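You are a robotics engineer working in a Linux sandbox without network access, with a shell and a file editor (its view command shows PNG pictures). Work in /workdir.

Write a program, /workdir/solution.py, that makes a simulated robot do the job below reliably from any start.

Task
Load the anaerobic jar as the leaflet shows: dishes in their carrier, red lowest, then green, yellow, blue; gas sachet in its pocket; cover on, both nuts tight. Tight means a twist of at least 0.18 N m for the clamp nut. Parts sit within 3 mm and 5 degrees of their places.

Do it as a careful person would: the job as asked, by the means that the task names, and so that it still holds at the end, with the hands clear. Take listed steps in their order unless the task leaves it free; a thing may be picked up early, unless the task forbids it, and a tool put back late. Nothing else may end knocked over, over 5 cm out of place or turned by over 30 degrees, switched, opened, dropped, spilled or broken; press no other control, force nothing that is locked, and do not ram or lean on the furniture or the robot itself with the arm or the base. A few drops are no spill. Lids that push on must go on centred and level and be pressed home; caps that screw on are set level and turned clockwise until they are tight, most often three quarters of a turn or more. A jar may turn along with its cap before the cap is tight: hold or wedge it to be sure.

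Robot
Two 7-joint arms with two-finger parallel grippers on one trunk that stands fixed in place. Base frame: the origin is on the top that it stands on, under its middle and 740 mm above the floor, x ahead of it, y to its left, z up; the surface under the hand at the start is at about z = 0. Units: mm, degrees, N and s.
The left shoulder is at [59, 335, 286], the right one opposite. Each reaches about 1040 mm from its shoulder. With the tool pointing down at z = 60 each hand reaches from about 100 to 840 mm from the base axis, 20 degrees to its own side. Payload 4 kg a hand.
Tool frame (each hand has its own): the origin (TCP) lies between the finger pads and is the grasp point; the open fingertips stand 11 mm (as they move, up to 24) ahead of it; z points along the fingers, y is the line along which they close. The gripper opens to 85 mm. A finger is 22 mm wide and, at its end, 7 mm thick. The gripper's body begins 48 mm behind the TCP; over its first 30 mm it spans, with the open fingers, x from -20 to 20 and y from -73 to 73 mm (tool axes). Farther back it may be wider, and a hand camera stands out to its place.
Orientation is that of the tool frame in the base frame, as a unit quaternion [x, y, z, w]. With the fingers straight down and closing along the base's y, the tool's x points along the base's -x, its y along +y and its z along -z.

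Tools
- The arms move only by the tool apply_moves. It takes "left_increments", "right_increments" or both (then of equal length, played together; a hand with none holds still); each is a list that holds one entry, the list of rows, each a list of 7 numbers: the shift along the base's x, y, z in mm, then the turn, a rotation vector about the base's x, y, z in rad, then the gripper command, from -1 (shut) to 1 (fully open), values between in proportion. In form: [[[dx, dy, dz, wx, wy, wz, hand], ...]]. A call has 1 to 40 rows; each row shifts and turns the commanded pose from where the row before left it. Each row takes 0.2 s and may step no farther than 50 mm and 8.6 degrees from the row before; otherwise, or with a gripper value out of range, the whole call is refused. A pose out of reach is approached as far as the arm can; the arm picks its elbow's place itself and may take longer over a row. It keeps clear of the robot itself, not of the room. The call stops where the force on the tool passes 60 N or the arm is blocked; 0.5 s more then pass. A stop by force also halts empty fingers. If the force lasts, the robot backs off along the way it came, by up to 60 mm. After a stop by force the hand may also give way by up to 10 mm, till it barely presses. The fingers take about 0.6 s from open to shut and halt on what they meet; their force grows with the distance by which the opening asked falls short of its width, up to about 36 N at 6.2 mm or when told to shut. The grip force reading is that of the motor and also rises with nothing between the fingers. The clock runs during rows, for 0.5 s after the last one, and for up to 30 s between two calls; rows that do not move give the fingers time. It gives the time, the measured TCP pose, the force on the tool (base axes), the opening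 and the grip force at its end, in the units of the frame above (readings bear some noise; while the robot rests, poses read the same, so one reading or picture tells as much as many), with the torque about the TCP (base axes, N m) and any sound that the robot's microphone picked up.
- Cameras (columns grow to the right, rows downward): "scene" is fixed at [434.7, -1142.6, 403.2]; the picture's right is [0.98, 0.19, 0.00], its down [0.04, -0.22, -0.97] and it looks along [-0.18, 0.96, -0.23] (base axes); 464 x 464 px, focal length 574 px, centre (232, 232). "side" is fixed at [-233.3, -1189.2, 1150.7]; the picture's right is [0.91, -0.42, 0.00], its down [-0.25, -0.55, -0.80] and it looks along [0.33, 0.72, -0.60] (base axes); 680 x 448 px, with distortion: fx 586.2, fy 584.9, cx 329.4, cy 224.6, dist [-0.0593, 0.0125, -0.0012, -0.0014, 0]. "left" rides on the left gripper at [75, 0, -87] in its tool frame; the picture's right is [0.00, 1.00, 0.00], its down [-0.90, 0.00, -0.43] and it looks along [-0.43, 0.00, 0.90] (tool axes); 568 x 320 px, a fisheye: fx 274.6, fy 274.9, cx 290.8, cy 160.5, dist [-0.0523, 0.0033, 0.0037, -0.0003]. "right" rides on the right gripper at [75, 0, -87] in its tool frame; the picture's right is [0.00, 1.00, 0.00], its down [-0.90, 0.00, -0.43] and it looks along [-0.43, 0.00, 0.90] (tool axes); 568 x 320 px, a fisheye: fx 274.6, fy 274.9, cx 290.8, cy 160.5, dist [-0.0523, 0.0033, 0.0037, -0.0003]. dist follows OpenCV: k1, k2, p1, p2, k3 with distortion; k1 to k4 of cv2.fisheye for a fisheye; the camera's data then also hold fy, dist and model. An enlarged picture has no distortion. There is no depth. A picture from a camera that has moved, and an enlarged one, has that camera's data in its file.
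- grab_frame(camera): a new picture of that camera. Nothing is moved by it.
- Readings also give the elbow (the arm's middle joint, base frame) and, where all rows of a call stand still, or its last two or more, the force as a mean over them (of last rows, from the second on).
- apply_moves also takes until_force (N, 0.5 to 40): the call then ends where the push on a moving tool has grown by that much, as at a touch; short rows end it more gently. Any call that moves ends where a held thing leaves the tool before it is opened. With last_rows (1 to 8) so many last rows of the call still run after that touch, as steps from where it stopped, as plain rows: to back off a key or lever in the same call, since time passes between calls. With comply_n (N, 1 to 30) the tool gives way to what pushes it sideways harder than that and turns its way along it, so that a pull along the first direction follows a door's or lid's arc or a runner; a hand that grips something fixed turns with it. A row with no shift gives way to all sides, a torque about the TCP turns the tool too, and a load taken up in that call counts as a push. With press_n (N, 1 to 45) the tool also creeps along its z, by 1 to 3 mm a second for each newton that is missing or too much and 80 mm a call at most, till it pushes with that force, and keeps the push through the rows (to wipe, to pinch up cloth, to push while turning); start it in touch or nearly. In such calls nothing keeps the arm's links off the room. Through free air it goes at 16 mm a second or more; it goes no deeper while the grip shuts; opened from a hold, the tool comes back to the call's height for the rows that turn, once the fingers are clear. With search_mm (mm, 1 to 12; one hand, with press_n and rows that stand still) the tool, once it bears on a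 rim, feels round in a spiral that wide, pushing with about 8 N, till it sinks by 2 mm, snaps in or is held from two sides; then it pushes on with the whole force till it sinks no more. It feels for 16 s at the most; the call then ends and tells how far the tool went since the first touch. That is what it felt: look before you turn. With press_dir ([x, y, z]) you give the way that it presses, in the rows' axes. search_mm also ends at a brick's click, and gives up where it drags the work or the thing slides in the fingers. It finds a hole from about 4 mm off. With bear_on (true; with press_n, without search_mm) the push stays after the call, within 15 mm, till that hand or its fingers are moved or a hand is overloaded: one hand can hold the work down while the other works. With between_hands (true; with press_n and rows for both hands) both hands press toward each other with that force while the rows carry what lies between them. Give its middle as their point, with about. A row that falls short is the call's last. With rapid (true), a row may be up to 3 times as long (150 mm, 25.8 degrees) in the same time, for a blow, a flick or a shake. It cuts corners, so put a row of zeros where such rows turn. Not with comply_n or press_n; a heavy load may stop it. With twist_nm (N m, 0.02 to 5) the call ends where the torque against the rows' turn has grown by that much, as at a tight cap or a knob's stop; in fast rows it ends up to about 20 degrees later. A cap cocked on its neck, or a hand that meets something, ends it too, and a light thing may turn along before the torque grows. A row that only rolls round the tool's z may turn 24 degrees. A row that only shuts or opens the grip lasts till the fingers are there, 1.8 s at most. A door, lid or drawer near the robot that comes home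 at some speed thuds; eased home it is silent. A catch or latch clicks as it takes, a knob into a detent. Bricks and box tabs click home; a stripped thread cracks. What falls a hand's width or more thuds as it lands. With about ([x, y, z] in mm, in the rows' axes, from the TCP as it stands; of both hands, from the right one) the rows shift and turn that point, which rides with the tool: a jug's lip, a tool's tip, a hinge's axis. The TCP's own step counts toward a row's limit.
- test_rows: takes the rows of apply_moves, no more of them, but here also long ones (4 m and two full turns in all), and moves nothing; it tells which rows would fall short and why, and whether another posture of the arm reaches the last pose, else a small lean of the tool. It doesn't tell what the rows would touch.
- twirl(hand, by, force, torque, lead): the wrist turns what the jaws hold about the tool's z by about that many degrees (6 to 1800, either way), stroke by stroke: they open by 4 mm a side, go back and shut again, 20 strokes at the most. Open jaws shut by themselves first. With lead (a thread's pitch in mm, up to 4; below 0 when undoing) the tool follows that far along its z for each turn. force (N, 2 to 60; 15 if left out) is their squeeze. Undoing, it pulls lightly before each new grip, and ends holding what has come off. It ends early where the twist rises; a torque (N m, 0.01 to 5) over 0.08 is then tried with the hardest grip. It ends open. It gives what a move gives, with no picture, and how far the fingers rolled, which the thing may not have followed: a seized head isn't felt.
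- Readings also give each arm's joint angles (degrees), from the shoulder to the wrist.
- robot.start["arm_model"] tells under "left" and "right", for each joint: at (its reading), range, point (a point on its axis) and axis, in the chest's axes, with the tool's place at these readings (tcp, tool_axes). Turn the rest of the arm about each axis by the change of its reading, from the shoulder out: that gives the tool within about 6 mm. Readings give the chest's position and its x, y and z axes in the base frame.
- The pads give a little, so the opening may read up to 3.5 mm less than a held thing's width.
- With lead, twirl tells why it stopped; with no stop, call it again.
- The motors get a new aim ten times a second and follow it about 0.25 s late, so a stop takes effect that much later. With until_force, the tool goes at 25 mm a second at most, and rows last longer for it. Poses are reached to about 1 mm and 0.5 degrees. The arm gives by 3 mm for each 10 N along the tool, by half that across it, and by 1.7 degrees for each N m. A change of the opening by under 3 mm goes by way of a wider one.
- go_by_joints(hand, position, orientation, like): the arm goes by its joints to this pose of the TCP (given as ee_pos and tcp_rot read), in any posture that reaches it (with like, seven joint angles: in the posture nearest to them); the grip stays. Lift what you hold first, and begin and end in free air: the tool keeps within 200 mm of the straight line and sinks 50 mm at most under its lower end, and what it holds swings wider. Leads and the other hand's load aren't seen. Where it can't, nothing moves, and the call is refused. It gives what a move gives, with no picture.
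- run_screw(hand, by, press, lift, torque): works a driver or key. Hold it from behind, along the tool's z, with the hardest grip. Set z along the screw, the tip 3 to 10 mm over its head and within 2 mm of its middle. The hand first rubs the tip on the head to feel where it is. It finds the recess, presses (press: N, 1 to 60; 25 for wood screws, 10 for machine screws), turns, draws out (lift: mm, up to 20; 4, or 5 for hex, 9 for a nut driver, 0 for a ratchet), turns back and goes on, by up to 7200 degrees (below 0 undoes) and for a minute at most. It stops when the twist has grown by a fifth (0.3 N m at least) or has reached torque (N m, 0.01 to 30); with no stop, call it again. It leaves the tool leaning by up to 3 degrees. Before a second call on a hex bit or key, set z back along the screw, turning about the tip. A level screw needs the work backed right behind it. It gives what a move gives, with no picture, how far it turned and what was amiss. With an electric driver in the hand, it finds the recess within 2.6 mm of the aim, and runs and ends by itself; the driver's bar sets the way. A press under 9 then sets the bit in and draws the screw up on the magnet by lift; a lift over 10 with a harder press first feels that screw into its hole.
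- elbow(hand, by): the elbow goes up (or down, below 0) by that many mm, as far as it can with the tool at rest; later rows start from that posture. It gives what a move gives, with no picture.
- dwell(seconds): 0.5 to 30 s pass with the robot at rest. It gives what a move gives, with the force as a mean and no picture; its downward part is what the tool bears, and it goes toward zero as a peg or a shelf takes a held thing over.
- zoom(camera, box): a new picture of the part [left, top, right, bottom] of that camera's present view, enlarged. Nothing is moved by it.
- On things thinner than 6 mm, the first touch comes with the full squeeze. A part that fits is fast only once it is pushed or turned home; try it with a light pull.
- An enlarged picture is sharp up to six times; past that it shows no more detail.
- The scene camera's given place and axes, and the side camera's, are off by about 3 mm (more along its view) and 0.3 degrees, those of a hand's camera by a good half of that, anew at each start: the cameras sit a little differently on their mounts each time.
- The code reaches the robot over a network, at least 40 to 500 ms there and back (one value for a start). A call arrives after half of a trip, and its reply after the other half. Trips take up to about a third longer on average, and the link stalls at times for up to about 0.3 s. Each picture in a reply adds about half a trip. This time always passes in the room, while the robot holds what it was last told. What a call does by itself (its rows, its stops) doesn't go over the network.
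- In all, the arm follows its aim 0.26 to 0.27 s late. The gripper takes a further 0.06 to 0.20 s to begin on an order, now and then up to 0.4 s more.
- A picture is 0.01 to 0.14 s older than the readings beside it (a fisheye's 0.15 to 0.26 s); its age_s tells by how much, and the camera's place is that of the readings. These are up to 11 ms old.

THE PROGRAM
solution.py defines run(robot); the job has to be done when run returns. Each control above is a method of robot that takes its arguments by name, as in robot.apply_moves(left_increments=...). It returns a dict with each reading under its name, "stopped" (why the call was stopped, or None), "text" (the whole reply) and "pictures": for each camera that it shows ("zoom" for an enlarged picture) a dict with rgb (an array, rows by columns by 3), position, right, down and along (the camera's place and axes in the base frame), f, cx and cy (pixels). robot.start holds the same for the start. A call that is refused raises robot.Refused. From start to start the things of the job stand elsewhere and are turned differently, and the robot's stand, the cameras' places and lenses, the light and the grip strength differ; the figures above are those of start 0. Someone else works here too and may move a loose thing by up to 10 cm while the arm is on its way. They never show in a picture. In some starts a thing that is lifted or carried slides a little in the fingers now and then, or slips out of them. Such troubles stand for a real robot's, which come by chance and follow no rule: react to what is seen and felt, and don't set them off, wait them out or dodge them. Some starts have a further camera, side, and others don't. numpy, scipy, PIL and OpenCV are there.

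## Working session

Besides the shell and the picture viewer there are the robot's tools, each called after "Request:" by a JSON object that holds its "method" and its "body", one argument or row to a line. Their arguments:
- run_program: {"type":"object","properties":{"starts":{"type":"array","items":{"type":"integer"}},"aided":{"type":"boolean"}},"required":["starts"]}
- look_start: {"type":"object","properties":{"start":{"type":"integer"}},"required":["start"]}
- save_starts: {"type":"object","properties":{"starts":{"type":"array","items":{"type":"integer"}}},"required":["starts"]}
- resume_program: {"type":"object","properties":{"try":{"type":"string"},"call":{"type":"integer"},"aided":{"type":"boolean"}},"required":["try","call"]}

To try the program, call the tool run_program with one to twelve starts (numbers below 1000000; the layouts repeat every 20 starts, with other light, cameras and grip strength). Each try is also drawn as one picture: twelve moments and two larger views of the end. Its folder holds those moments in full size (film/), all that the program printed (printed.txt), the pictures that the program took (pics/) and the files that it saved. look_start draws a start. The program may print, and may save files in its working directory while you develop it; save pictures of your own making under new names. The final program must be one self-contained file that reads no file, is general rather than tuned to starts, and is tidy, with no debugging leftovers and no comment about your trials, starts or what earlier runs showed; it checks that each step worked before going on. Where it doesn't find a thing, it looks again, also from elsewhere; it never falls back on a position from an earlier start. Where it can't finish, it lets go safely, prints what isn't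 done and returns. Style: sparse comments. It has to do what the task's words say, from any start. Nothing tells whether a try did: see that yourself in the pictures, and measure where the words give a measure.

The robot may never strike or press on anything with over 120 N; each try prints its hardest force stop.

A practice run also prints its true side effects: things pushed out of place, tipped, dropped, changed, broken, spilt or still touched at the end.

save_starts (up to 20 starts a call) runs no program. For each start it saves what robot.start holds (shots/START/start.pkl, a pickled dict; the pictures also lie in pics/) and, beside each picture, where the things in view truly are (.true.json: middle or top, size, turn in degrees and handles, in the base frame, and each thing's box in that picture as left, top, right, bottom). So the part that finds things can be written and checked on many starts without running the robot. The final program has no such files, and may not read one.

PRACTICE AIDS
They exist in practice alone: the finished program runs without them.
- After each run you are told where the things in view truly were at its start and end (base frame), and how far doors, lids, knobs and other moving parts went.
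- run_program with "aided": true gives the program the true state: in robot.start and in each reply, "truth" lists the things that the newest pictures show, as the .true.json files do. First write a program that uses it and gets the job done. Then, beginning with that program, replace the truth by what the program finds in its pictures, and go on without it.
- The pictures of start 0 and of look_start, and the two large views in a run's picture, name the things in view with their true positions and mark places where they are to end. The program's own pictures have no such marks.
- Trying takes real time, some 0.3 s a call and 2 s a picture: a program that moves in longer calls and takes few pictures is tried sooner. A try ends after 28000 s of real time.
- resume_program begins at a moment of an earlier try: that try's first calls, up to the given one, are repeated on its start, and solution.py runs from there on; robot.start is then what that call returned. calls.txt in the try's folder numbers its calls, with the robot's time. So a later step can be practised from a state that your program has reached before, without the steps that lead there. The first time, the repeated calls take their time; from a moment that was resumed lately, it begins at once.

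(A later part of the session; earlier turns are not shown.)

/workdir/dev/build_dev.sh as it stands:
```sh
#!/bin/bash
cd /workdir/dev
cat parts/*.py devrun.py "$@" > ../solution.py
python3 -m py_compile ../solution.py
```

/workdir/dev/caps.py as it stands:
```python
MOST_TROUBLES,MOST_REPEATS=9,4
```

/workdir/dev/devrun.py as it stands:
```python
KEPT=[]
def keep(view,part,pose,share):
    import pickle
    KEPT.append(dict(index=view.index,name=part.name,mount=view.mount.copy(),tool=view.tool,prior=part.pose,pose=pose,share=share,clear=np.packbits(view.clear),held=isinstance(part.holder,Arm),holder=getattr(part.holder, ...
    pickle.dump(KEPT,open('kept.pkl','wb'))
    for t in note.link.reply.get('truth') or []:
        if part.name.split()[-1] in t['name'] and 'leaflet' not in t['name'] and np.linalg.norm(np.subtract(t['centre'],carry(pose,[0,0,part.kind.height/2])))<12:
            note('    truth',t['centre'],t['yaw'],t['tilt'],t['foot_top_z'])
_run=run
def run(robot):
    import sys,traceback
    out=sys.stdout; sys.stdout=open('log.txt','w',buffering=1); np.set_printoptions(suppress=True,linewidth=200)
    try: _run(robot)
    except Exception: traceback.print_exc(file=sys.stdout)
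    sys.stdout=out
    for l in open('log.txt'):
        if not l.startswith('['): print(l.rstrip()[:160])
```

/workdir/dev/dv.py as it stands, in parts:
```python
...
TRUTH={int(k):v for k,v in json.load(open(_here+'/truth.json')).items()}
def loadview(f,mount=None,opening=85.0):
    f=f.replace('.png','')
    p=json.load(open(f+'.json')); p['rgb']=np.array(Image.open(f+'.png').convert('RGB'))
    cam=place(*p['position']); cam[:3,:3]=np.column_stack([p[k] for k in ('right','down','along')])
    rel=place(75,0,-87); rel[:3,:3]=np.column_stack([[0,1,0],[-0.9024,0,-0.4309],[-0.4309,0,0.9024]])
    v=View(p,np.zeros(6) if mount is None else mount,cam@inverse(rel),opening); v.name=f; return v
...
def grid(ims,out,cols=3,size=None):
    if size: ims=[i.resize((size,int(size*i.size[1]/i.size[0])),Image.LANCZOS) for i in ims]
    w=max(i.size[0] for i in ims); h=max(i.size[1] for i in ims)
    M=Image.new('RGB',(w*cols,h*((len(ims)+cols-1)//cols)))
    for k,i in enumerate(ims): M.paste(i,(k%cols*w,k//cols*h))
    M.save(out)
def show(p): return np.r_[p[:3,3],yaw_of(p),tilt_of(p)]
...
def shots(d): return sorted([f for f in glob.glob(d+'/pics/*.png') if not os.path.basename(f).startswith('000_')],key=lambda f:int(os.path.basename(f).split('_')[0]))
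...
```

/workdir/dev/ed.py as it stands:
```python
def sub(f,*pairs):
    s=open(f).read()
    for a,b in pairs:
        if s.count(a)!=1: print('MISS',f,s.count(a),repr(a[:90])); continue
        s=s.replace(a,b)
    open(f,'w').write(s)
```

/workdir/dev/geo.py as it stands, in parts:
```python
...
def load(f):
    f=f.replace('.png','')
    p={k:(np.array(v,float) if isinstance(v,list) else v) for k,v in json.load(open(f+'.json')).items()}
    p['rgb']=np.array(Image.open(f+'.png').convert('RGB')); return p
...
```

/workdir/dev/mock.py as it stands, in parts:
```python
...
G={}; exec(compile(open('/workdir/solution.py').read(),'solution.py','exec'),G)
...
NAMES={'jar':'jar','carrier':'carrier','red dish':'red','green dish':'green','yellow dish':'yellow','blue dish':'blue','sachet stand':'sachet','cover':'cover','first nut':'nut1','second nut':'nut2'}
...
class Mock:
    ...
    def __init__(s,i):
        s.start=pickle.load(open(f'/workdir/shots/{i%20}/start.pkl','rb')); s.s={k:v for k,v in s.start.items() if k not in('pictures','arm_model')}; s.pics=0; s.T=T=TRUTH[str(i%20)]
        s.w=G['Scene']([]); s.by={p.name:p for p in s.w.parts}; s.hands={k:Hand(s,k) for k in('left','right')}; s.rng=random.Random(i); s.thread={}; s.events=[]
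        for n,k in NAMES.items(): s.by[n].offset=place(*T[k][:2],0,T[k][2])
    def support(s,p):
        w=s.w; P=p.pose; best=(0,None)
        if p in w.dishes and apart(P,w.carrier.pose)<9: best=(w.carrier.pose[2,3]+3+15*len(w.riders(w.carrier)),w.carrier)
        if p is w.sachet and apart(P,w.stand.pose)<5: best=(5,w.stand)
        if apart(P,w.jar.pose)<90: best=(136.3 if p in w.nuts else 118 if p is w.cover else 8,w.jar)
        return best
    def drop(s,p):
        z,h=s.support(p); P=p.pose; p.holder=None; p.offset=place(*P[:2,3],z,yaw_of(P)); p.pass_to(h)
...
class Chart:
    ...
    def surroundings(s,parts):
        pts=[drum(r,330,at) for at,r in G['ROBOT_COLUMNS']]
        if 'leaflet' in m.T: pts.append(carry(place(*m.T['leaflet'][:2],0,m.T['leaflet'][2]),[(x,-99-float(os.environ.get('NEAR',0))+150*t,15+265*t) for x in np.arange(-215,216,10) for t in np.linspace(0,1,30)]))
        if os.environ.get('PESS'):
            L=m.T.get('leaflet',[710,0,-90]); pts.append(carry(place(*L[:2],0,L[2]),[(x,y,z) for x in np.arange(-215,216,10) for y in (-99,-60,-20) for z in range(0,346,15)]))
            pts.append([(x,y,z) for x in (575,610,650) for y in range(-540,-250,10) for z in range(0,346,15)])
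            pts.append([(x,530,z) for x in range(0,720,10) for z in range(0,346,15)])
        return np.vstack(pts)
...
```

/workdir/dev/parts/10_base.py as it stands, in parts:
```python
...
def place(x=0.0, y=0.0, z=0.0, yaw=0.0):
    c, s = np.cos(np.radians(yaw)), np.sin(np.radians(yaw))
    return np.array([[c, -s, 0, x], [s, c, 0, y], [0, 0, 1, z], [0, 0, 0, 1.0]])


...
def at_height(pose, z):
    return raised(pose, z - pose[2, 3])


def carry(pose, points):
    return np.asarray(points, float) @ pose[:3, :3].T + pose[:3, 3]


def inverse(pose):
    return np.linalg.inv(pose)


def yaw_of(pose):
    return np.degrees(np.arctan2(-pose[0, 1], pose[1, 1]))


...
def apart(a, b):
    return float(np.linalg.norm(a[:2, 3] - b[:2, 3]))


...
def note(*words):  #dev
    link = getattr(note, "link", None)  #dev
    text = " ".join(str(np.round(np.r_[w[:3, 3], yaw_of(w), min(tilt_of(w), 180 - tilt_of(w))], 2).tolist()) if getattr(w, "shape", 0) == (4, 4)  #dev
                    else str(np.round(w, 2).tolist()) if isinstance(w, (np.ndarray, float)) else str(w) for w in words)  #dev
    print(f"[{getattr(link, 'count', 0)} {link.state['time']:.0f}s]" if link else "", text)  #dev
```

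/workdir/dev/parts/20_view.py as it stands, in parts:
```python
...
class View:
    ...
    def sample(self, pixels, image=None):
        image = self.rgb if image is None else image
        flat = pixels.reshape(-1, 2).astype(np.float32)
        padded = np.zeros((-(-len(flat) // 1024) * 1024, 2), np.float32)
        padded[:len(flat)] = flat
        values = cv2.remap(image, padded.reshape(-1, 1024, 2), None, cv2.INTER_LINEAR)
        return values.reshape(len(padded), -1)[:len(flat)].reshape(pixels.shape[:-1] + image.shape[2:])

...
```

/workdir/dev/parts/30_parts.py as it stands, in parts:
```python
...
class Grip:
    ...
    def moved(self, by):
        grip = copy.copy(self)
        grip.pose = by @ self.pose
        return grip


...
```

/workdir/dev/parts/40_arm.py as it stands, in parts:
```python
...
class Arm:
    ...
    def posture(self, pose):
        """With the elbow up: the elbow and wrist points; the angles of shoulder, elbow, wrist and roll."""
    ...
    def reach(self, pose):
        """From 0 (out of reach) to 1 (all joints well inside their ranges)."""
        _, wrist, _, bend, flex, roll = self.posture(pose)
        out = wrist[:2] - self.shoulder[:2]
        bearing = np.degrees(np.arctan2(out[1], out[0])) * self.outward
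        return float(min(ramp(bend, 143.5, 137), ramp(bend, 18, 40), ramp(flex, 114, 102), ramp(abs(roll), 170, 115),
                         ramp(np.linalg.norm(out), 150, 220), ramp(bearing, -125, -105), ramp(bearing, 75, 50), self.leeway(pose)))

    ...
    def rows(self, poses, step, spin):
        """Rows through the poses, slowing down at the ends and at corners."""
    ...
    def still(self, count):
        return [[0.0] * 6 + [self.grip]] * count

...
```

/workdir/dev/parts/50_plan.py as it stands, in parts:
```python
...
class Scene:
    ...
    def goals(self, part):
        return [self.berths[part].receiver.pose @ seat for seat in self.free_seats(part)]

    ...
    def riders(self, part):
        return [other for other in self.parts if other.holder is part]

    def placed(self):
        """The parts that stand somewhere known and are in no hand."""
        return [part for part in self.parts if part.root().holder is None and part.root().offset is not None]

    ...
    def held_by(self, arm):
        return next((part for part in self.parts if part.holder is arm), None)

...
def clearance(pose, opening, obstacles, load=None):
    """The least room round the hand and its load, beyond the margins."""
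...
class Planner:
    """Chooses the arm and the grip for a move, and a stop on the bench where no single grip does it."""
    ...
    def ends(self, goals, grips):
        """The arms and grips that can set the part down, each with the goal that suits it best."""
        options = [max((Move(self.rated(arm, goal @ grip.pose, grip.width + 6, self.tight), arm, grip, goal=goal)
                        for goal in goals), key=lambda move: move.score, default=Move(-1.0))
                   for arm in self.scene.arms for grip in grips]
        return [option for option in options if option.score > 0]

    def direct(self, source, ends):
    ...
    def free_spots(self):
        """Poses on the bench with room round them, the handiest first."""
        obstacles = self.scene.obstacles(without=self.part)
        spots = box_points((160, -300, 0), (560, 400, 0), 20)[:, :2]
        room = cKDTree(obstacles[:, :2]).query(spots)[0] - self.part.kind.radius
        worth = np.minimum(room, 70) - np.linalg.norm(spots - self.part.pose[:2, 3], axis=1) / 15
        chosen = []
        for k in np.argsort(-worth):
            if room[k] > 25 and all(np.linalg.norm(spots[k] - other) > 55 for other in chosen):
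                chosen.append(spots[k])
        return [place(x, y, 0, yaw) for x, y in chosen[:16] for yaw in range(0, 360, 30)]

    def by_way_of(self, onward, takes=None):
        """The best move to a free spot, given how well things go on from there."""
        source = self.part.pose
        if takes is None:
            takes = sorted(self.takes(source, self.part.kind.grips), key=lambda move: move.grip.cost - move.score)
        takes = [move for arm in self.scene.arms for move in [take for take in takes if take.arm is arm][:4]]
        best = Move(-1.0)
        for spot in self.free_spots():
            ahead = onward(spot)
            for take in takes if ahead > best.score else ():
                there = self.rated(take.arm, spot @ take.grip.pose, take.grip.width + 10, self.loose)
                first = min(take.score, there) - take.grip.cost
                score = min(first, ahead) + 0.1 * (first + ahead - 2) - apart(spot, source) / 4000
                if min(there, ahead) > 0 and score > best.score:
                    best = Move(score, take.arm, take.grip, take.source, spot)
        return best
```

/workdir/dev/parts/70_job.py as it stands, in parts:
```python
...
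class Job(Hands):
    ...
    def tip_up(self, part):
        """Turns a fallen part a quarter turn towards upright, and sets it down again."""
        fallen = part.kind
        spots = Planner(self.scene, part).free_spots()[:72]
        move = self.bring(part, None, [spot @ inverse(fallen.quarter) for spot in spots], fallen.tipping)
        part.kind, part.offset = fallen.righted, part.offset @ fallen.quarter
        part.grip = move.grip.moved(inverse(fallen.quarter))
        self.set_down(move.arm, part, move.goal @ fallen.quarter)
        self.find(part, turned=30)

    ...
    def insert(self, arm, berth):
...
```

View /workdir/runs/027_start3/film.png

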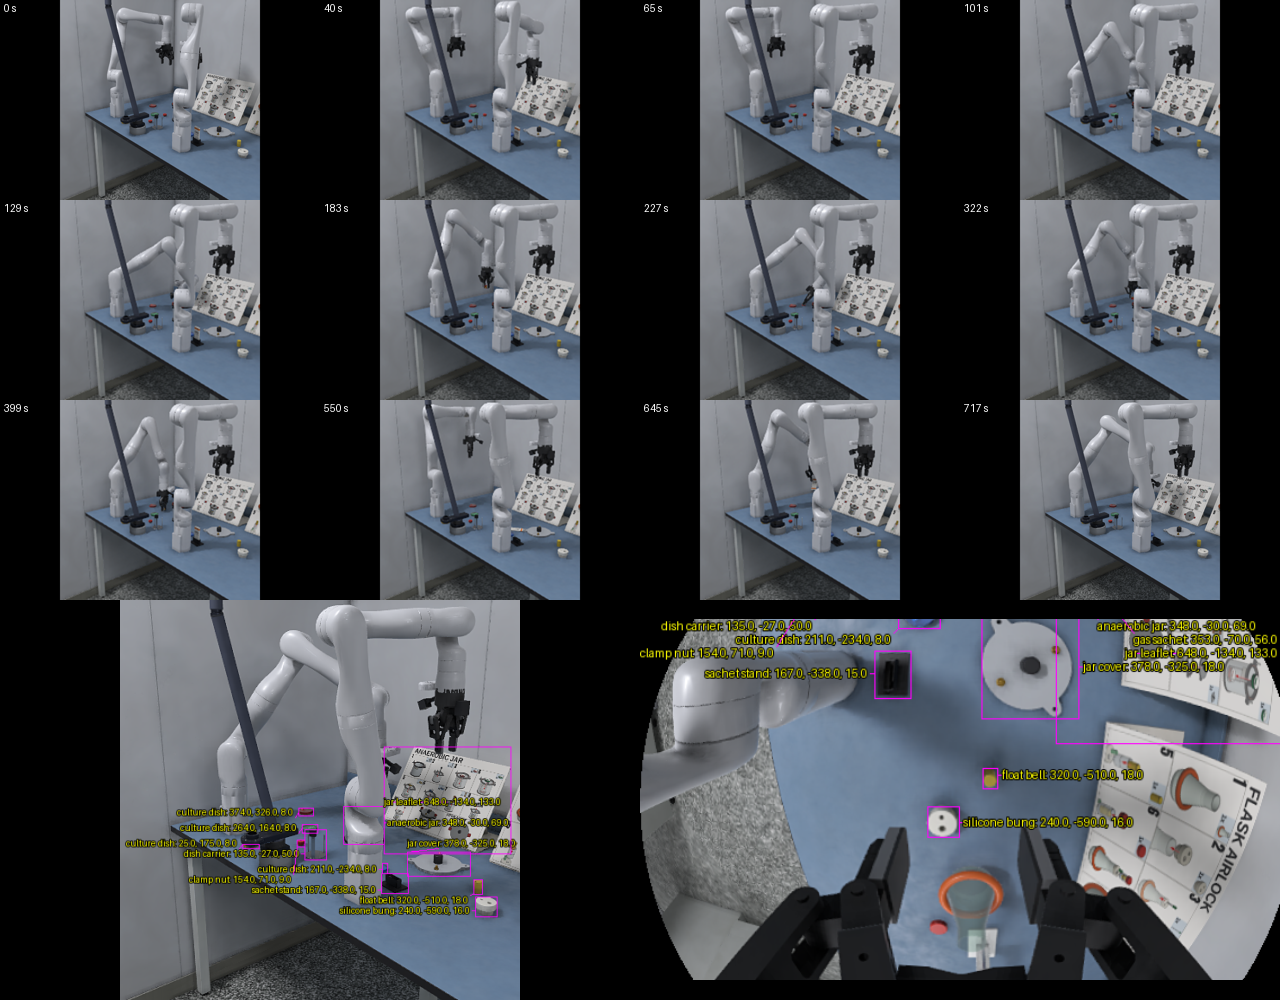

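```bash
cd /workdir/dev; cat > slip_test.py <<'E'
DROPS={'green dish':1,'carrier':1,'sachet':1,'cover':1,'second nut':1}
_play=Arm.play; _rng=np.random.default_rng(1); _init=Job.__init__
def _ini(self,robot): _init(self,robot); Arm.job=self
Job.__init__=_ini
def play(self,rows,**o):
    sc=Arm.job.scene; p=sc.held_by(self)
    flat=[k for k,r in enumerate(rows) if np.hypot(r[0],r[1])>12]
    if p and DROPS.get(p.name) and len(flat)>=2 and (p is not sc.carrier or len(sc.riders(p))==4):
        DROPS[p.name]-=1; k=flat[0]; g=2*(p.grip.width+25)/85-1
        _play(self,rows[:k]+[[*np.multiply(rows[k][:6],0.3).tolist(),g]]*3+[[0.0]*6+[g]]*3); note('OWN DROP',p.name,p.pose)
        return _play(self,self.still(5)) or 'own drop'
    return _play(self,rows,**o)
Arm.play=play
MOST_TROUBLES,MOST_REPEATS=14,4
E
./build_dev.sh slip_test.py
```

```text
(no output)
```

Request:
{"method": "run_program", "body": {
  "starts": [4],
  "aided": true
}}

```text
start 4: the program ran to its end; ended at 796 s after 447 calls; force stops 0; side effects: none; picture: runs/028_start4/film.png
truly, at the start (base frame, mm): anaerobic jar middle [444.0, 69.0, 69.0], turned 177.0 degrees; dish carrier middle [137.0, 145.0, 50.0], turned -59.0 degrees; culture dish middle [329.0, 217.0, 8.0], turned 3.0 degrees; culture dish middle [448.0, 292.0, 8.0], turned 42.0 degrees; culture dish middle [318.0, 362.0, 8.0], turned 97.0 degrees; culture dish middle [156.0, -28.0, 8.0], turned -137.0 degrees; gas sachet middle [208.0, -176.0, 53.0], turned -101.0 degrees; jar cover middle [426.0, -163.0, 18.0], turned 109.0 degrees; clamp nut middle [264.0, 88.0, 9.0], turned -8.0 degrees; clamp nut middle [312.0, 147.0, 9.0], turned -50.0 degrees; sachet stand middle [208.0, -176.0, 15.0],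 turned -101.0 degrees; jar leaflet middle [694.0, 80.0, 133.0], turned -96.0 degrees; float bell middle [370.0, -360.0, 18.0], turned -90.0 degrees
truly, at the end (base frame, mm): anaerobic jar middle [444.0, 69.0, 69.0], turned 177.0 degrees; dish carrier middle [138.0, 146.0, 50.0], turned -59.0 degrees; culture dish middle [136.0, 144.0, 11.0], turned -59.0 degrees; culture dish middle [135.0, 145.0, 26.0], turned -59.0 degrees; culture dish middle [305.0, 430.0, 8.0], turned 101.0 degrees; culture dish middle [156.0, -28.0, 8.0], turned -137.0 degrees; gas sachet middle [208.0, -176.0, 53.0], turned -101.0 degrees; jar cover middle [426.0, -163.0, 18.0], turned 109.0 degrees; clamp nut middle [264.0, 88.0, 9.0], turned -8.0 degrees; clamp nut middle [312.0, 147.0, 9.0], turned -50.0 degrees; silicone bung middle [290.0, -440.0, 16.0], turned -90.0 degrees; float bell middle [370.0, -360.0, 18.0], turned -90.0 degrees; fermentation flask middle [340.0, -600.0, 83.0], turned -90.0 degrees
Trying again: the red dish slipped out of the fingers.
Trying again: the green dish slipped out of the fingers.
Trying again: the yellow dish is not where it was expected.
Trying again: no grip takes the yellow dish to its place.
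Trying again: no grip takes the yellow dish to its place.
Trying again: no grip takes the yellow dish to its place.
Trying again: no grip takes the yellow dish to its place.
Not done: the yellow dish is not in its place; the blue dish is not in its place; the carrier is not in its place; the sachet is not in its place; the cover is
```

```bash
cd /workdir/runs/028_start4; grep -vE "lower|elbow |truth|guesses (jar|cover|first|second|carrier|sachet|blue)" log.txt | cut -c1-210 | tail -62
```

```text
[207 380s] closed 56.5 [0.1, 0.3, -0.7] 22.8 [445.2, 296.4, 24.9, 132.2, 0.16]
[210 386s]    SOUND heard thud
[210 386s] OWN DROP green dish [446.78, 257.58, 149.31, 38.19, 0.11]
Trying again: the green dish slipped out of the fingers.
[242 434s] guesses green dish [(0.91, [447.0, 270.0])]
[242 434s] guesses yellow dish [(1.02, [321.0, 360.0]), (0.21, [369.0, -363.0])]
[249 449s] match green dish pic 50 [446.94, 270.01, 0.0, 53.97, 0.0] share 0.98 [0.63, 0.98, 0.65, 0.66] 0 was [447.0, 270.0, 0.0, 0.0, 0.0]
[249 449s] plan green dish -1.0 None
[249 449s] detour 0.76 ('left', 0) [300.0, -20.0, 0.0, 0.0, 0.0]
[252 456s] match green dish pic 51 [446.95, 269.48, 0.0, 54.07, 0.0] share 0.93 [0.93, 0.93, 0.93, 0.48] 0 was [446.94, 270.01, 0.0, 53.97, 0.0]
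[255 461s] grip at [442.0, 273.9, 22.9, 143.89, 0.34] err [-0.09, 0.9, -0.89] [-0.33, 0.11, 0.18]
[256 463s] closed 56.6 [-0.2, -0.7, 1.2] 22.8 [441.6, 273.8, 23.7, 143.89, 0.23]
[260 471s] in hand green dish pic 52 moved [-0.76, 0.25, -0.22] [0.06, -0.14, -0.1] share 0.97
[263 478s]    STOP apply_moves stopped in row 4 (left hand): the force on the tool changed by as much as was asked; the commanded pose now li
[265 481s] plan green dish 0.85 ('right', 0)
[272 497s] match green dish pic 53 [299.58, -21.18, 0.0, -0.3, 0.0] share 0.96 [0.96, 0.96, 0.47, 0.44] 0 was [300.0, -20.0, 0.0, -0.0, 0.0]
[275 503s] grip at [299.7, -13.8, 23.9, -89.84, 0.41] err [0.09, 1.38, 0.11] [-0.08, 0.41, -0.47]
[276 505s] closed 56.3 [0.2, -0.3, -0.1] 23.3 [299.6, -13.9, 24.3, -89.84, 0.32]
[277 506s] aim green dish [0.0, 0.0, 18.0, -0.0, 0.0] [2.67]
[280 511s] match carrier pic 54 [135.75, 144.18, 0.0, -59.53, 0.0] share 0.9 [0.9, 0.9, 0.5, 0.41] 0 was [135.47, 144.21, 0.0, -59.62, 0.0]
[283 516s] in hand green dish pic 55 moved [-0.64, 0.16, -0.11] [-0.08, -0.22, 0.37] share 0.96
[290 531s]    STOP apply_moves stopped in row 8 (right hand): the force on the tool changed by as much as was asked; the commanded pose now l
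[290 531s] left green dish 0.21
[294 536s] match carrier pic 56 [136.35, 144.74, 0.0, -59.16, 0.0] share 0.86 [0.86, 0.86, 0.51, 0.45] 0 was [135.75, 144.18, 0.0, -59.53, 0.0]
[294 536s] match green dish pic 56 [136.11, 145.22, 18.0, -59.53, 0.0] share 0.86 [0.86, 0.86, 0.53, 0.54] 0 was [136.35, 144.74, 18.0, -59.16, 0.0]
[294 536s] seated green dish [-0.54, 0.05, 0.0, -0.37, 0.0]
[294 536s] plan yellow dish -1.0 None
[294 536s] detour 0.57 ('left', -14) [440.0, 240.0, 0.0, 150.0, 0.0]
[301 552s] match yellow dish pic 57 [316.41, 352.32, 0.0, 101.73, 0.0] share 0.0 [0.0, 0.0, 0.0, 0.0] 0 was [317.93, 363.06, 0.0, 97.22, 0.0]
[304 557s] match yellow dish pic 58 [320.92, 387.27, 0.0, 123.39, 0.0] share 0.07 [0.0, 0.07, 0.06, 0.0] 0 was [317.93, 363.06, 0.0, 97.22, 0.0]
[307 561s] match yellow dish pic 59 [321.0, 387.68, 0.0, 123.59, 0.0] share 0.07 [0.0, 0.07, 0.05, 0.05] 0 was [317.93, 363.06, 0.0, 97.22, 0.0]
Trying again: the yellow dish is not where it was expected.
[340 613s] guesses yellow dish [(1.03, [309.0, 426.0]), (0.21, [369.0, -363.0])]
[347 628s] match yellow dish pic 68 [305.47, 430.46, 0.0, 100.6, 0.0] share 1.0 [0.25, 1.0, 0.7, 0.7] 0 was [309.0, 426.0, 0.0, 0.0, 0.0]
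[347 628s] plan yellow dish -1.0 None
[347 628s] detour -1.0 None None
[347 628s] plan yellow dish -1.0 None
[347 628s] detour -1.0 None None
[347 628s] plan yellow dish -1.0 None
Trying again: no grip takes the yellow dish to its place.
[378 676s] guesses yellow dish [(1.04, [309.0, 426.0]), (0.21, [369.0, -363.0])]
[378 676s] plan yellow dish -1.0 None
[378 676s] detour -1.0 None None
[378 676s] plan yellow dish -1.0 None
[378 676s] detour -1.0 None None
[378 676s] plan yellow dish -1.0 None
Trying again: no grip takes the yellow dish to its place.
[411 730s] guesses yellow dish [(1.02, [309.0, 426.0]), (0.21, [369.0, -363.0])]
[411 730s] plan yellow dish -1.0 None
[411 730s] detour -1.0 None None
[411 730s] plan yellow dish -1.0 None
[411 730s] detour -1.0 None None
[411 730s] plan yellow dish -1.0 None
Trying again: no grip takes the yellow dish to its place.
[444 786s] guesses yellow dish [(1.03, [309.0, 426.0]), (0.21, [369.0, -363.0])]
[444 786s] plan yellow dish -1.0 None
[444 786s] detour -1.0 None None
[444 786s] plan yellow dish -1.0 None
[444 786s] detour -1.0 None None
[444 786s] plan yellow dish -1.0 None
Trying again: no grip takes the yellow dish to its place.
Not done: the yellow dish is not in its place; the blue dish is not in its place; the carrier is not in its place; the sachet is not in its place; the cover is not in its place; the first nut is not in its plac
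```

View /workdir/runs/028_start4/film.png

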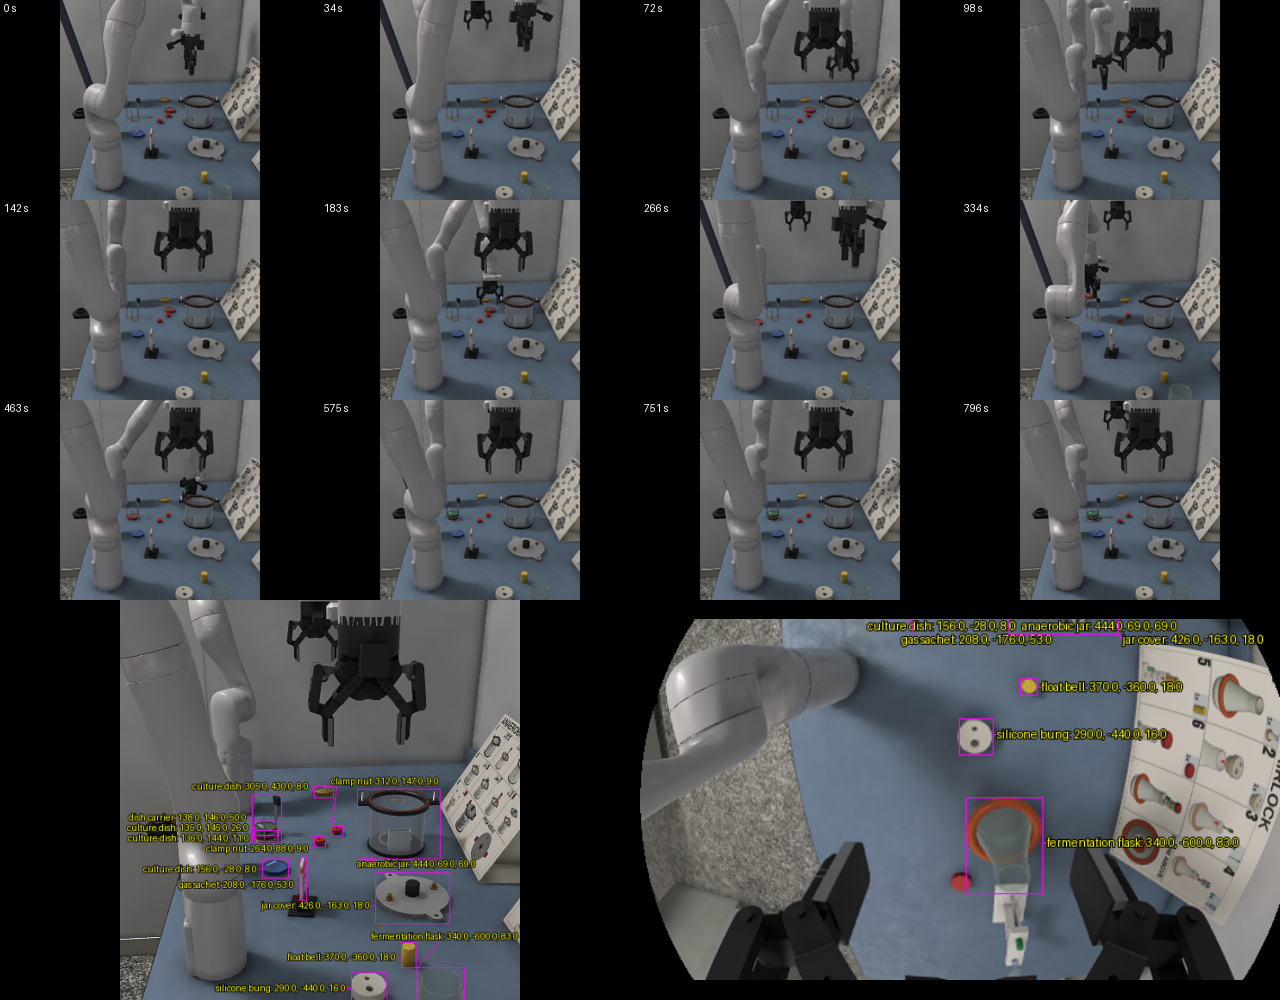

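```bash
cd /workdir/dev; cat t5.py | head -30; sed -n 80,120p dv.py; grep -E "calibrated|match (jar|cover|carrier|sachet|first|second|blue)" ../runs/028_start4/log.txt | cut -c1-120 | head -20; ls ../runs/028_start4/pics | sed -n '125,150p' | tr '\n' ' '
```

```text
from dv import *
K=kept('022_start49')
ims=[]
for idx in (43,52,53,55,58,59,61,62):
    k=[k for k in K if k['index']==idx and k['name']=='carrier'][0]; v=k['view']
    sh=lambda eye: np.vstack([past_stack(carrier_edges(eye),60,eye),moved_edges(DISHES['blue'].edges,place(z=48),eye)])
    im=overlay(v,sh,k['pose']); ImageDraw.Draw(im).text((3,3),str(idx)); ims.append(im)
grid(ims,'../pics/m.png',4,380)
ims=[]
for run,first in (('022_start57',0),('022_start57',43),('022_start49',0)):
    d='../runs/'+run; S=shots(d); T=TRUTH[int(run.split('start')[1])%20]
    views=[loadview(S[i]) for i in range(first,first+8)]
    c=Chart(views); parts=[]
    for n,k in dict(jar='jar',carrier='carrier',red='red dish',green='green dish',yellow='yellow dish',blue='blue dish',sachet='sachet',cover='cover',nut1='nut',nut2='nut').items():
        p=Part(k,STAND if n=='sachet' else kind_of(k)); p.offset=place(*T[n][:2],0,T[n][2]); parts.append(p)
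    c.surroundings(parts)
    seen,total=c.votes(c.cells[::3,::3]+[0,0,15])
    im=cv2.applyColorMap((c.top/345*255).astype(np.uint8),cv2.COLORMAP_JET)[...,::-1].copy()
    for q in carry(place(*T['leaflet'][:2],0,T['leaflet'][2]),[(x,-97,0) for x in range(-210,211,18)]):
            i,j=int(round(q[0]/9)),int(round((q[1]+540)/9))
            if i<80: im[i,j]=255
    pr=total[...,7]/np.maximum(seen[...,0],1)
    im2=np.dstack([pr*255,np.minimum(seen[...,0],4)*60,c.paper*160]).astype(np.uint8)
    ims.append(Image.fromarray(np.ascontiguousarray(np.vstack([im[::-1,::-1],im2[::-1,::-1][:40]]))).resize((130*4,120*4),Image.NEAREST))
    if first: ims2=[Image.fromarray(v.rgb.astype(np.uint8)) for v in views[2:4]+views[6:]]
grid(ims+ims2[1:],'../pics/m2.png',3,500)
        k['view']=v; k['run']=os.path.basename(d); out.append(k)
    return out
def kind_of(name): return DISHES[name.split()[0]] if 'dish' in name else {'jar':JAR,'carrier':CARRIER,'sachet':SACHET,'cover':COVER,'nut':NUT}[name.split()[-1]]
def sheet(ks,cols=5,size=320,out='../pics/m.png',edges=True):
    ims=[]
    for k in ks:
        im=overlay(k['view'],kind_of(k['name']).edges,k['pose']) if edges and k['pose'] is not None else Image.fromarray(k['view'].rgb.astype(np.uint8))
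        im.thumbnail((size,size),Image.LANCZOS); ImageDraw.Draw(im).text((2,2),f"{k['run'][:3]} {k['index']} {k['name']} {k['share']:.2f}",fill=(255,255,0)); ims.append(im)
    grid(ims,out,cols)
def multifit(items,make,g0,ranges=(2,1.2,0.8,0.6,0.5)):
    # items: dicts with views, pose, free, tag ; make(g,tag)->shape
    keys=list(g0); g=dict(g0)
    for w in ranges:
        rows=[]; off=len(keys); cols=[]
        for it in items:
            cols.append(off); off+=len(it['free'])
        Js,rs,ws=[],[],[]
        for it,c0 in zip(items,cols):
            for v in it['views']:
                pose=it['pose']; eye=carry(inverse(pose),v.camera[:3,3]); E=make(g,it.get('tag'))(eye)
                pts,found,n,st=trace(v,lambda e:E,pose,w)
                idx=cKDTree(E[:,:3]).query(pts)[1]
                f=lambda P,X:np.sum((v.project(carry(P,X))-found)*n,1)
                r=f(pose,pts); J=np.zeros((len(r),off))
                for i,k in enumerate(keys):
                    for eps in (1e-4,-1e-4):
                        E2=make({**g,k:g[k]+eps},it.get('tag'))(eye)
                        if len(E2)==len(E): break
                    J[:,i]=(f(pose,E2[idx,:3])-r)/eps
                for i,a in enumerate(it['free']):
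                    c=np.zeros(6); c[a]=0.01; J[:,c0+i]=(f(pose@shift(c),pts)-r)/0.01
                Js.append(J); rs.append(r); ws.append(st)
        J,r,st=np.vstack(Js),np.concatenate(rs),np.concatenate(ws); x=np.zeros(off); prior=np.full(off,0.15)
        for wd in w*np.array([1,.7,.5,.3,.25,.25,.25]):
            m=r+J@x; Wt=J.T*(st/(1+(m/wd)**2)**2)
            x=x-np.linalg.solve(Wt@J+np.diag(prior**2),Wt@m+prior**2*x)
        for i,k in enumerate(keys): g[k]+=x[i]
        for it,c0 in zip(items,cols):
            c=np.zeros(6); c[list(it['free'])]=x[c0:c0+len(it['free'])]; it['pose']=it['pose']@shift(c)
    m=r+J@x
    print('mad',np.median(np.abs(m[st>.5])).round(3),'share',np.mean(st*(np.abs(m)<.45)).round(2),{k:round(float(v),2) for k,v in g.items()})
[38 72s] match jar pic 9 [444.5, 70.11, -0.29, 176.53, 0.0] share 0.92 [0.63, 0.92, 0.74, 0.55] 0 was [447.0, 69.0, 0.0,
[41 76s] match second nut pic 10 [311.53, 148.07, -0.48, 9.83, 0.0] share 0.99 [0.99, 0.99, 0.99, 0.99] 0 was [312.0, 15
[53 94s] match first nut pic 14 [264.12, 88.82, -0.06, -7.56, 0.0] share 1.0 [0.99, 1.0, 1.0, 1.0] 0 was [267.0, 90.0, 0
[56 98s] match carrier pic 15 [133.79, 144.64, -1.38, -59.07, 0.0] share 0.89 [0.15, 0.89, 0.62, 0.56] 0 was [138.0, 147
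[59 102s] match blue dish pic 16 [156.55, -26.86, 0.13, -136.91, 0.0] share 1.0 [0.22, 1.0, 0.69, 1.0] 0 was [162.0, -24
[63 108s] match sachet pic 17 [208.88, -175.69, 3.34, 79.13, 0.0] share 0.99 [0.19, 0.99, 0.57, 0.68] 0 was [213.0, -171
[66 114s] match cover pic 18 [425.65, -161.45, 0.15, -70.99, 0.0] share 0.98 [0.48, 0.98, 0.56, 0.51] 0 was [426.0, -162
[70 122s] match jar pic 19 [444.18, 69.31, -0.09, 176.51, 0.0] share 0.95 [0.95, 0.95, 0.95, 0.3] 0 was [444.5, 70.11, 0
[74 128s] match jar pic 20 [444.58, 70.28, -0.01, 176.48, 0.0] share 0.86 [0.86, 0.86, 0.86, 0.19] 0 was [444.18, 69.31,
[79 136s] match jar pic 21 [444.7, 69.26, 0.49, 176.49, 0.0] share 0.91 [0.91, 0.91, 0.65, 0.34] 0 was [444.58, 70.28, 0
[79 136s] calibrated left [0.19, 0.71, 0.07, 0.18, 0.07, 0.01] [444.52, 69.69, 0.0, 176.53, 0.0] 0.94
[87 153s] match jar pic 22 [443.51, 70.2, 0.38, 176.43, 0.0] share 0.9 [0.9, 0.9, 0.9, 0.9] 0 was [444.52, 69.69, 0.0, 1
[91 160s] match jar pic 23 [446.06, 70.71, -0.03, 176.41, 0.0] share 0.95 [0.95, 0.94, 0.31, 0.95] 0 was [443.51, 70.2, 
[95 166s] match jar pic 24 [445.05, 68.11, 0.09, 176.56, 0.0] share 0.9 [0.9, 0.89, 0.72, 0.21] 0 was [446.06, 70.71, 0.
[95 166s] calibrated right [-0.82, 1.41, 0.45, 0.15, -0.1, -0.04] [444.88, 69.7, 0.0, 176.43, 0.0] 0.94
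[182 330s] match carrier pic 38 [134.96, 143.94, 0.0, -59.47, 0.0] share 0.79 [0.78, 0.79, 0.79, 0.58] 0 was [133.79, 14
[196 355s] match carrier pic 40 [135.47, 144.21, 0.0, -59.62, 0.0] share 0.9 [0.9, 0.9, 0.49, 0.46] 0 was [134.96, 143.9
[280 511s] match carrier pic 54 [135.75, 144.18, 0.0, -59.53, 0.0] share 0.9 [0.9, 0.9, 0.5, 0.41] 0 was [135.47, 144.21
[294 536s] match carrier pic 56 [136.35, 144.74, 0.0, -59.16, 0.0] share 0.86 [0.86, 0.86, 0.51, 0.45] 0 was [135.75, 14
350_zoom.json 350_zoom.png 354_left.json 354_left.png 358_left.json 358_left.png 362_left.json 362_left.png 366_left.json 366_left.png 373_right.json 373_right.png 377_right.json 377_right.png 381_right.json 381_right.png 385_right.json 385_right.png 392_zoom.json 392_zoom.png 395_left.json 395_left.png 400_left.json 400_left.png 403_left.json 403_left.png 
```

```bash
cd /workdir/dev; cat > t11.py <<'E'
from dv import *
class FakeRobot:
    Refused=Exception
    def __init__(s,i): s.start=pickle.load(open(f'/workdir/shots/{i}/start.pkl','rb'))
def scene_for(i,moved={}):
    job=Job(FakeRobot(i%20)); T=TRUTH[i%20]; sc=job.scene
    N={'jar':'jar','carrier':'carrier','red dish':'red','green dish':'green','yellow dish':'yellow','blue dish':'blue','sachet stand':'sachet','cover':'cover','first nut':'nut1','second nut':'nut2'}
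    for p in sc.parts:
        if p.name in N:
            t=moved.get(p.name,T[N[p.name]]); p.offset=place(*t[:2],0,t[2]); p.lost=False
    return job
if __name__=='__main__':
    job=scene_for(4,{'yellow dish':(305.5,430.5,100.6),'red dish':(136,144,0),'green dish':(136,144,0)}); sc=job.scene
    S=shots('../runs/028_start4'); views=[loadview(f) for f in S[59:67]]; print([v.name[-12:] for v in views])
    c=Chart(views); sc.surroundings=c.surroundings(sc.placed())
    P=sc.surroundings; m=(abs(P[:,0]-305)<40)&(P[:,1]>440); 
    for y in np.unique(P[m,1]): print(y,P[m&(P[:,1]==y),2].max(),end=' | ')
    d=sc.dishes[2]; pl=Planner(sc,d); arm=job.arms[0]
    for g in d.kind.grips:
        pose=d.pose@g.pose
        print(round(yaw_of(pose)),g.pitch,round(arm.reach(pose),2),round(arm.reach(at_height(pose,180)),2),round(clearance(pose,75,pl.loose[arm]),1),np.round(arm.posture(pose)[2:]))
    grid([Image.fromarray(v.rgb.astype(np.uint8)) for v in views[:4]]+[Image.fromarray(cv2.applyColorMap((c.top/345*255).astype(np.uint8),cv2.COLORMAP_JET)[::-1,::-1,::-1].copy()).resize((520,320),Image.NEAREST)],'../pics/m.png',2)
E
python3 t11.py
```

```text
['ics/354_left', 'ics/358_left', 'ics/362_left', 'ics/366_left', 'cs/373_right', 'cs/377_right', 'cs/381_right', 'cs/385_right']
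-169 0 0.34 1.0 25.0 [ 31. 141.   7. -12.]
11 0 0.03 0.03 25.0 [ 31. 141.   7. 168.]
101 0 0.51 1.0 25.0 [  32.  140.    8. -102.]
101 14 0.38 0.78 25.0 [  34.  136.   21. -149.]
101 -14 0.36 1.0 25.0 [ 33. 141.  16. -30.]
101 28 0.14 0.48 25.0 [  40.  129.   36. -163.]
101 -28 0.78 1.0 25.0 [ 39. 138.  29. -10.]
131 0 0.51 1.0 25.0 [ 32. 140.   8. -72.]
131 14 0.1 1.0 25.0 [  33.  143.   15. -153.]
131 -14 1.0 1.0 25.0 [ 34. 134.  23. -30.]
131 28 0.0 0.73 25.0 [  39.  142.   28. -176.]
131 -28 1.0 1.0 25.0 [ 41. 126.  38. -18.]
161 0 0.51 1.0 25.0 [ 32. 140.   8. -42.]
161 14 0.0 0.89 25.0 [ 33. 150.  16. -15.]
161 -14 1.0 1.0 25.0 [ 35. 129.  28. -19.]
161 28 0.0 0.0 25.0 [ 42. 157.  37. -34.]
161 -28 1.0 1.0 25.0 [ 43. 117.  47. -13.]
-169 0 0.51 1.0 25.0 [ 32. 140.   8. -12.]
-169 14 0.0 0.53 25.0 [ 33. 155.  22.  -7.]
-169 -14 1.0 1.0 25.0 [ 36. 126.  32.  -5.]
-169 28 0.0 0.0 -14.2 [ 61. 172.  78. -22.]
-169 -28 1.0 1.0 25.0 [ 44. 112.  51.  -4.]
-139 0 0.51 1.0 25.0 [ 32. 140.   8.  18.]
-139 14 0.0 0.59 25.0 [ 33. 154.  21.  11.]
-139 -14 1.0 1.0 25.0 [ 36. 127.  31.   9.]
-139 28 0.0 0.0 -9.4 [ 55. 169.  67.  30.]
-139 -28 1.0 1.0 25.0 [ 44. 113.  51.   6.]
-109 0 0.51 1.0 25.0 [ 32. 140.   8.  48.]
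-109 14 0.0 1.0 25.0 [ 33. 149.  15.  13.]
-109 -14 1.0 1.0 25.0 [ 35. 130.  27.  22.]
-109 28 0.0 0.25 25.0 [ 41. 153.  32.  30.]
-109 -28 1.0 1.0 25.0 [ 42. 119.  45.  15.]
-79 0 0.51 1.0 25.0 [ 32. 140.   8.  78.]
-79 14 0.36 1.0 25.0 [ 33. 141.  16. 150.]
-79 -14 1.0 1.0 25.0 [ 34. 136.  21.  31.]
-79 28 0.0 0.67 25.0 [ 39. 138.  29. 170.]
-79 -28 1.0 1.0 25.0 [ 40. 129.  36.  17.]
-49 0 0.51 1.0 25.0 [ 32. 140.   8. 108.]
-49 14 0.36 0.69 25.0 [ 34. 134.  23. 150.]
-49 -14 0.1 1.0 25.0 [ 33. 143.  15.  27.]
-49 28 0.14 0.43 25.0 [ 41. 126.  38. 162.]
-49 -28 0.29 0.75 25.0 [ 39. 142.  28.   4.]
-19 0 0.51 0.58 25.0 [ 32. 140.   8. 138.]
-19 14 0.16 0.32 25.0 [ 35. 129.  28. 161.]
-19 -14 0.0 0.89 25.0 [ 33. 150.  16. 165.]
-19 28 0.05 0.18 25.0 [ 43. 117.  47. 167.]
-19 -28 0.0 0.0 25.0 [ 42. 157.  37. 146.]
11 0 0.03 0.03 25.0 [ 32. 140.   8. 168.]
11 14 0.0 0.0 25.0 [ 36. 126.  32. 175.]
11 -14 0.0 0.22 25.0 [ 33. 155.  22. 173.]
11 28 0.0 0.0 25.0 [ 44. 112.  51. 176.]
11 -28 0.0 0.0 -14.2 [ 61. 172.  78. 158.]
41 0 0.15 0.15 25.0 [  32.  140.    8. -162.]
41 14 0.0 0.04 25.0 [  36.  127.   31. -171.]
41 -14 0.0 0.44 25.0 [  33.  154.   21. -169.]
41 28 0.0 0.0 25.0 [  44.  113.   51. -174.]
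41 -28 0.0 0.0 -9.4 [  55.  169.   67. -150.]
71 0 0.51 0.7 25.0 [  32.  140.    8. -132.]
71 14 0.21 0.4 25.0 [  35.  130.   27. -158.]
71 -14 0.0 1.0 25.0 [  33.  149.   15. -167.]
71 28 0.08 0.24 25.0 [  42.  119.   45. -165.]
71 -28 0.0 0.25 25.0 [  41.  153.   32. -150.]
```

View /workdir/pics/m.png

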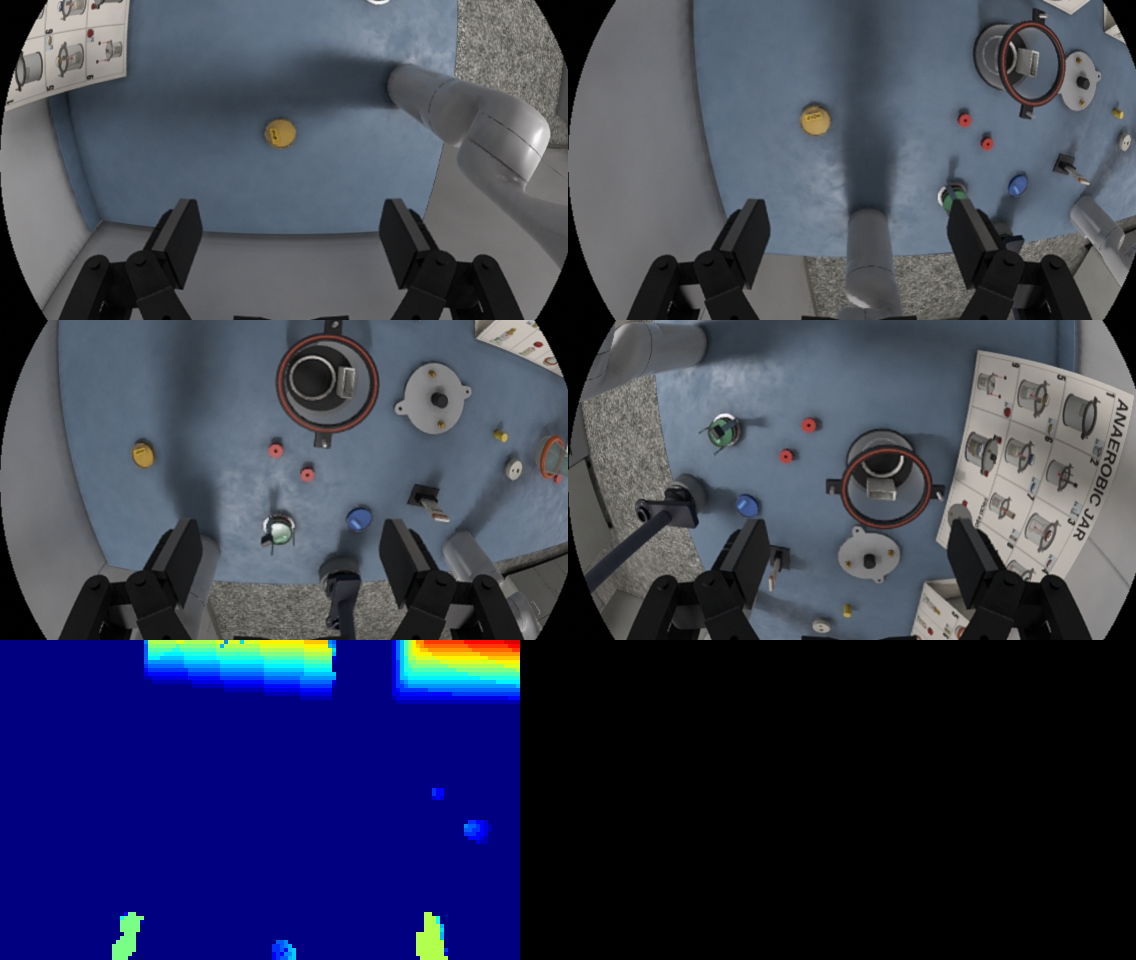

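```bash
cd /workdir/dev; python3 - <<'E'
from ed import sub
sub('parts/50_plan.py',
("for x, y in chosen[:16] for yaw","for x, y in chosen for yaw"),
("""        for spot in self.free_spots():
            ahead = onward(spot)
""","""        for count, spot in enumerate(self.free_spots()):
            if count >= 200 and best.score > 0.45:
                break
            ahead = onward(spot)
"""))
sub('parts/70_job.py',("free_spots()[:72]","free_spots()[:240]"))
sub('mock.py',
("""        for n,k in NAMES.items(): s.by[n].offset=place(*T[k][:2],0,T[k][2])
""","""        for n,k in NAMES.items(): s.by[n].offset=place(*T[k][:2],0,T[k][2])
        for p in s.rng.sample([p for p in s.w.parts if p.holder is None],int(os.environ.get('SHUFFLE',0))):
            for _ in range(60):
                a,d=s.rng.uniform(0,6.283),s.rng.uniform(50,100); P=place(d*np.cos(a),d*np.sin(a))@p.pose@place(yaw=s.rng.uniform(-30,30))
                L=place(*T['leaflet'][:2],0,T['leaflet'][2]) if 'leaflet' in T else place(720,0,0,-90); q=carry(inverse(L),P[:3,3])
                if (q[1]+p.kind.radius<-115 or abs(q[0])>230+p.kind.radius) and 20+p.kind.radius<P[0,3]<560 and -400<P[1,3]<480 and all(apart(P,place(*at))>r+p.kind.radius+15 for at,r in G['ROBOT_COLUMNS']) and all(apart(P,q.pose)>q.kind.radius+p.kind.radius+float(os.environ.get('GAP',15)) for q in s.w.parts if q is not p and q.holder is None):
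                    p.offset=P; s.events.append(f'{p.name} {P[:2,3].round()} {yaw_of(P):.0f}'); break
"""))
E
python3 - <<'E'
import sys; sys.path.insert(0,'/workdir/dev')
from t11 import *
import time
job=scene_for(4,{'yellow dish':(305.5,430.5,100.6),'red dish':(136,144,0),'green dish':(136,144,0),'carrier':(136,144.7,-59)}); sc=job.scene
for d,z in zip(sc.dishes[:2],(3,18)): d.holder,d.offset=sc.carrier,place(z=z)
d=sc.dishes[2]; pl=Planner(sc,d,sc.carrier); ends=pl.ends(sc.goals(d),sc.berths[d].grips); t=time.time()
m=pl.by_way_of(lambda s:pl.direct(s,ends).score); print([(e.arm.side,e.score) for e in ends],m.score,show(m.goal),time.time()-t,len(pl.free_spots())/12)
E
./build_dev.sh caps.py; (SHUFFLE=3 timeout 560 python3 mock.py $(seq 100 129) > /tmp/m_a.txt 2>&1 & SHUFFLE=3 timeout 560 python3 mock.py $(seq 130 159) > /tmp/m_b.txt 2>&1; wait); cat /tmp/m_a.txt /tmp/m_b.txt | grep -c True;  cat /tmp/m_a.txt /tmp/m_b.txt | grep -B7 False | grep -vE "True|The jar" | cut -c1-220
```

```text
[('right', np.float64(0.7132774670897566)), ('right', np.float64(0.8982580466545181))] 0.7185083253263504 [300. -20.   0.   0.   0.] 0.4022226333618164 47.0
60
```

```bash
cd /workdir/dev; (SHUFFLE=10 GAP=8 nohup nice python3 mock.py $(seq 200 279) > /tmp/m_c.txt 2>&1 &) ; sleep 4; ./build_dev.sh slip_test.py
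```

```text
(no output)
```

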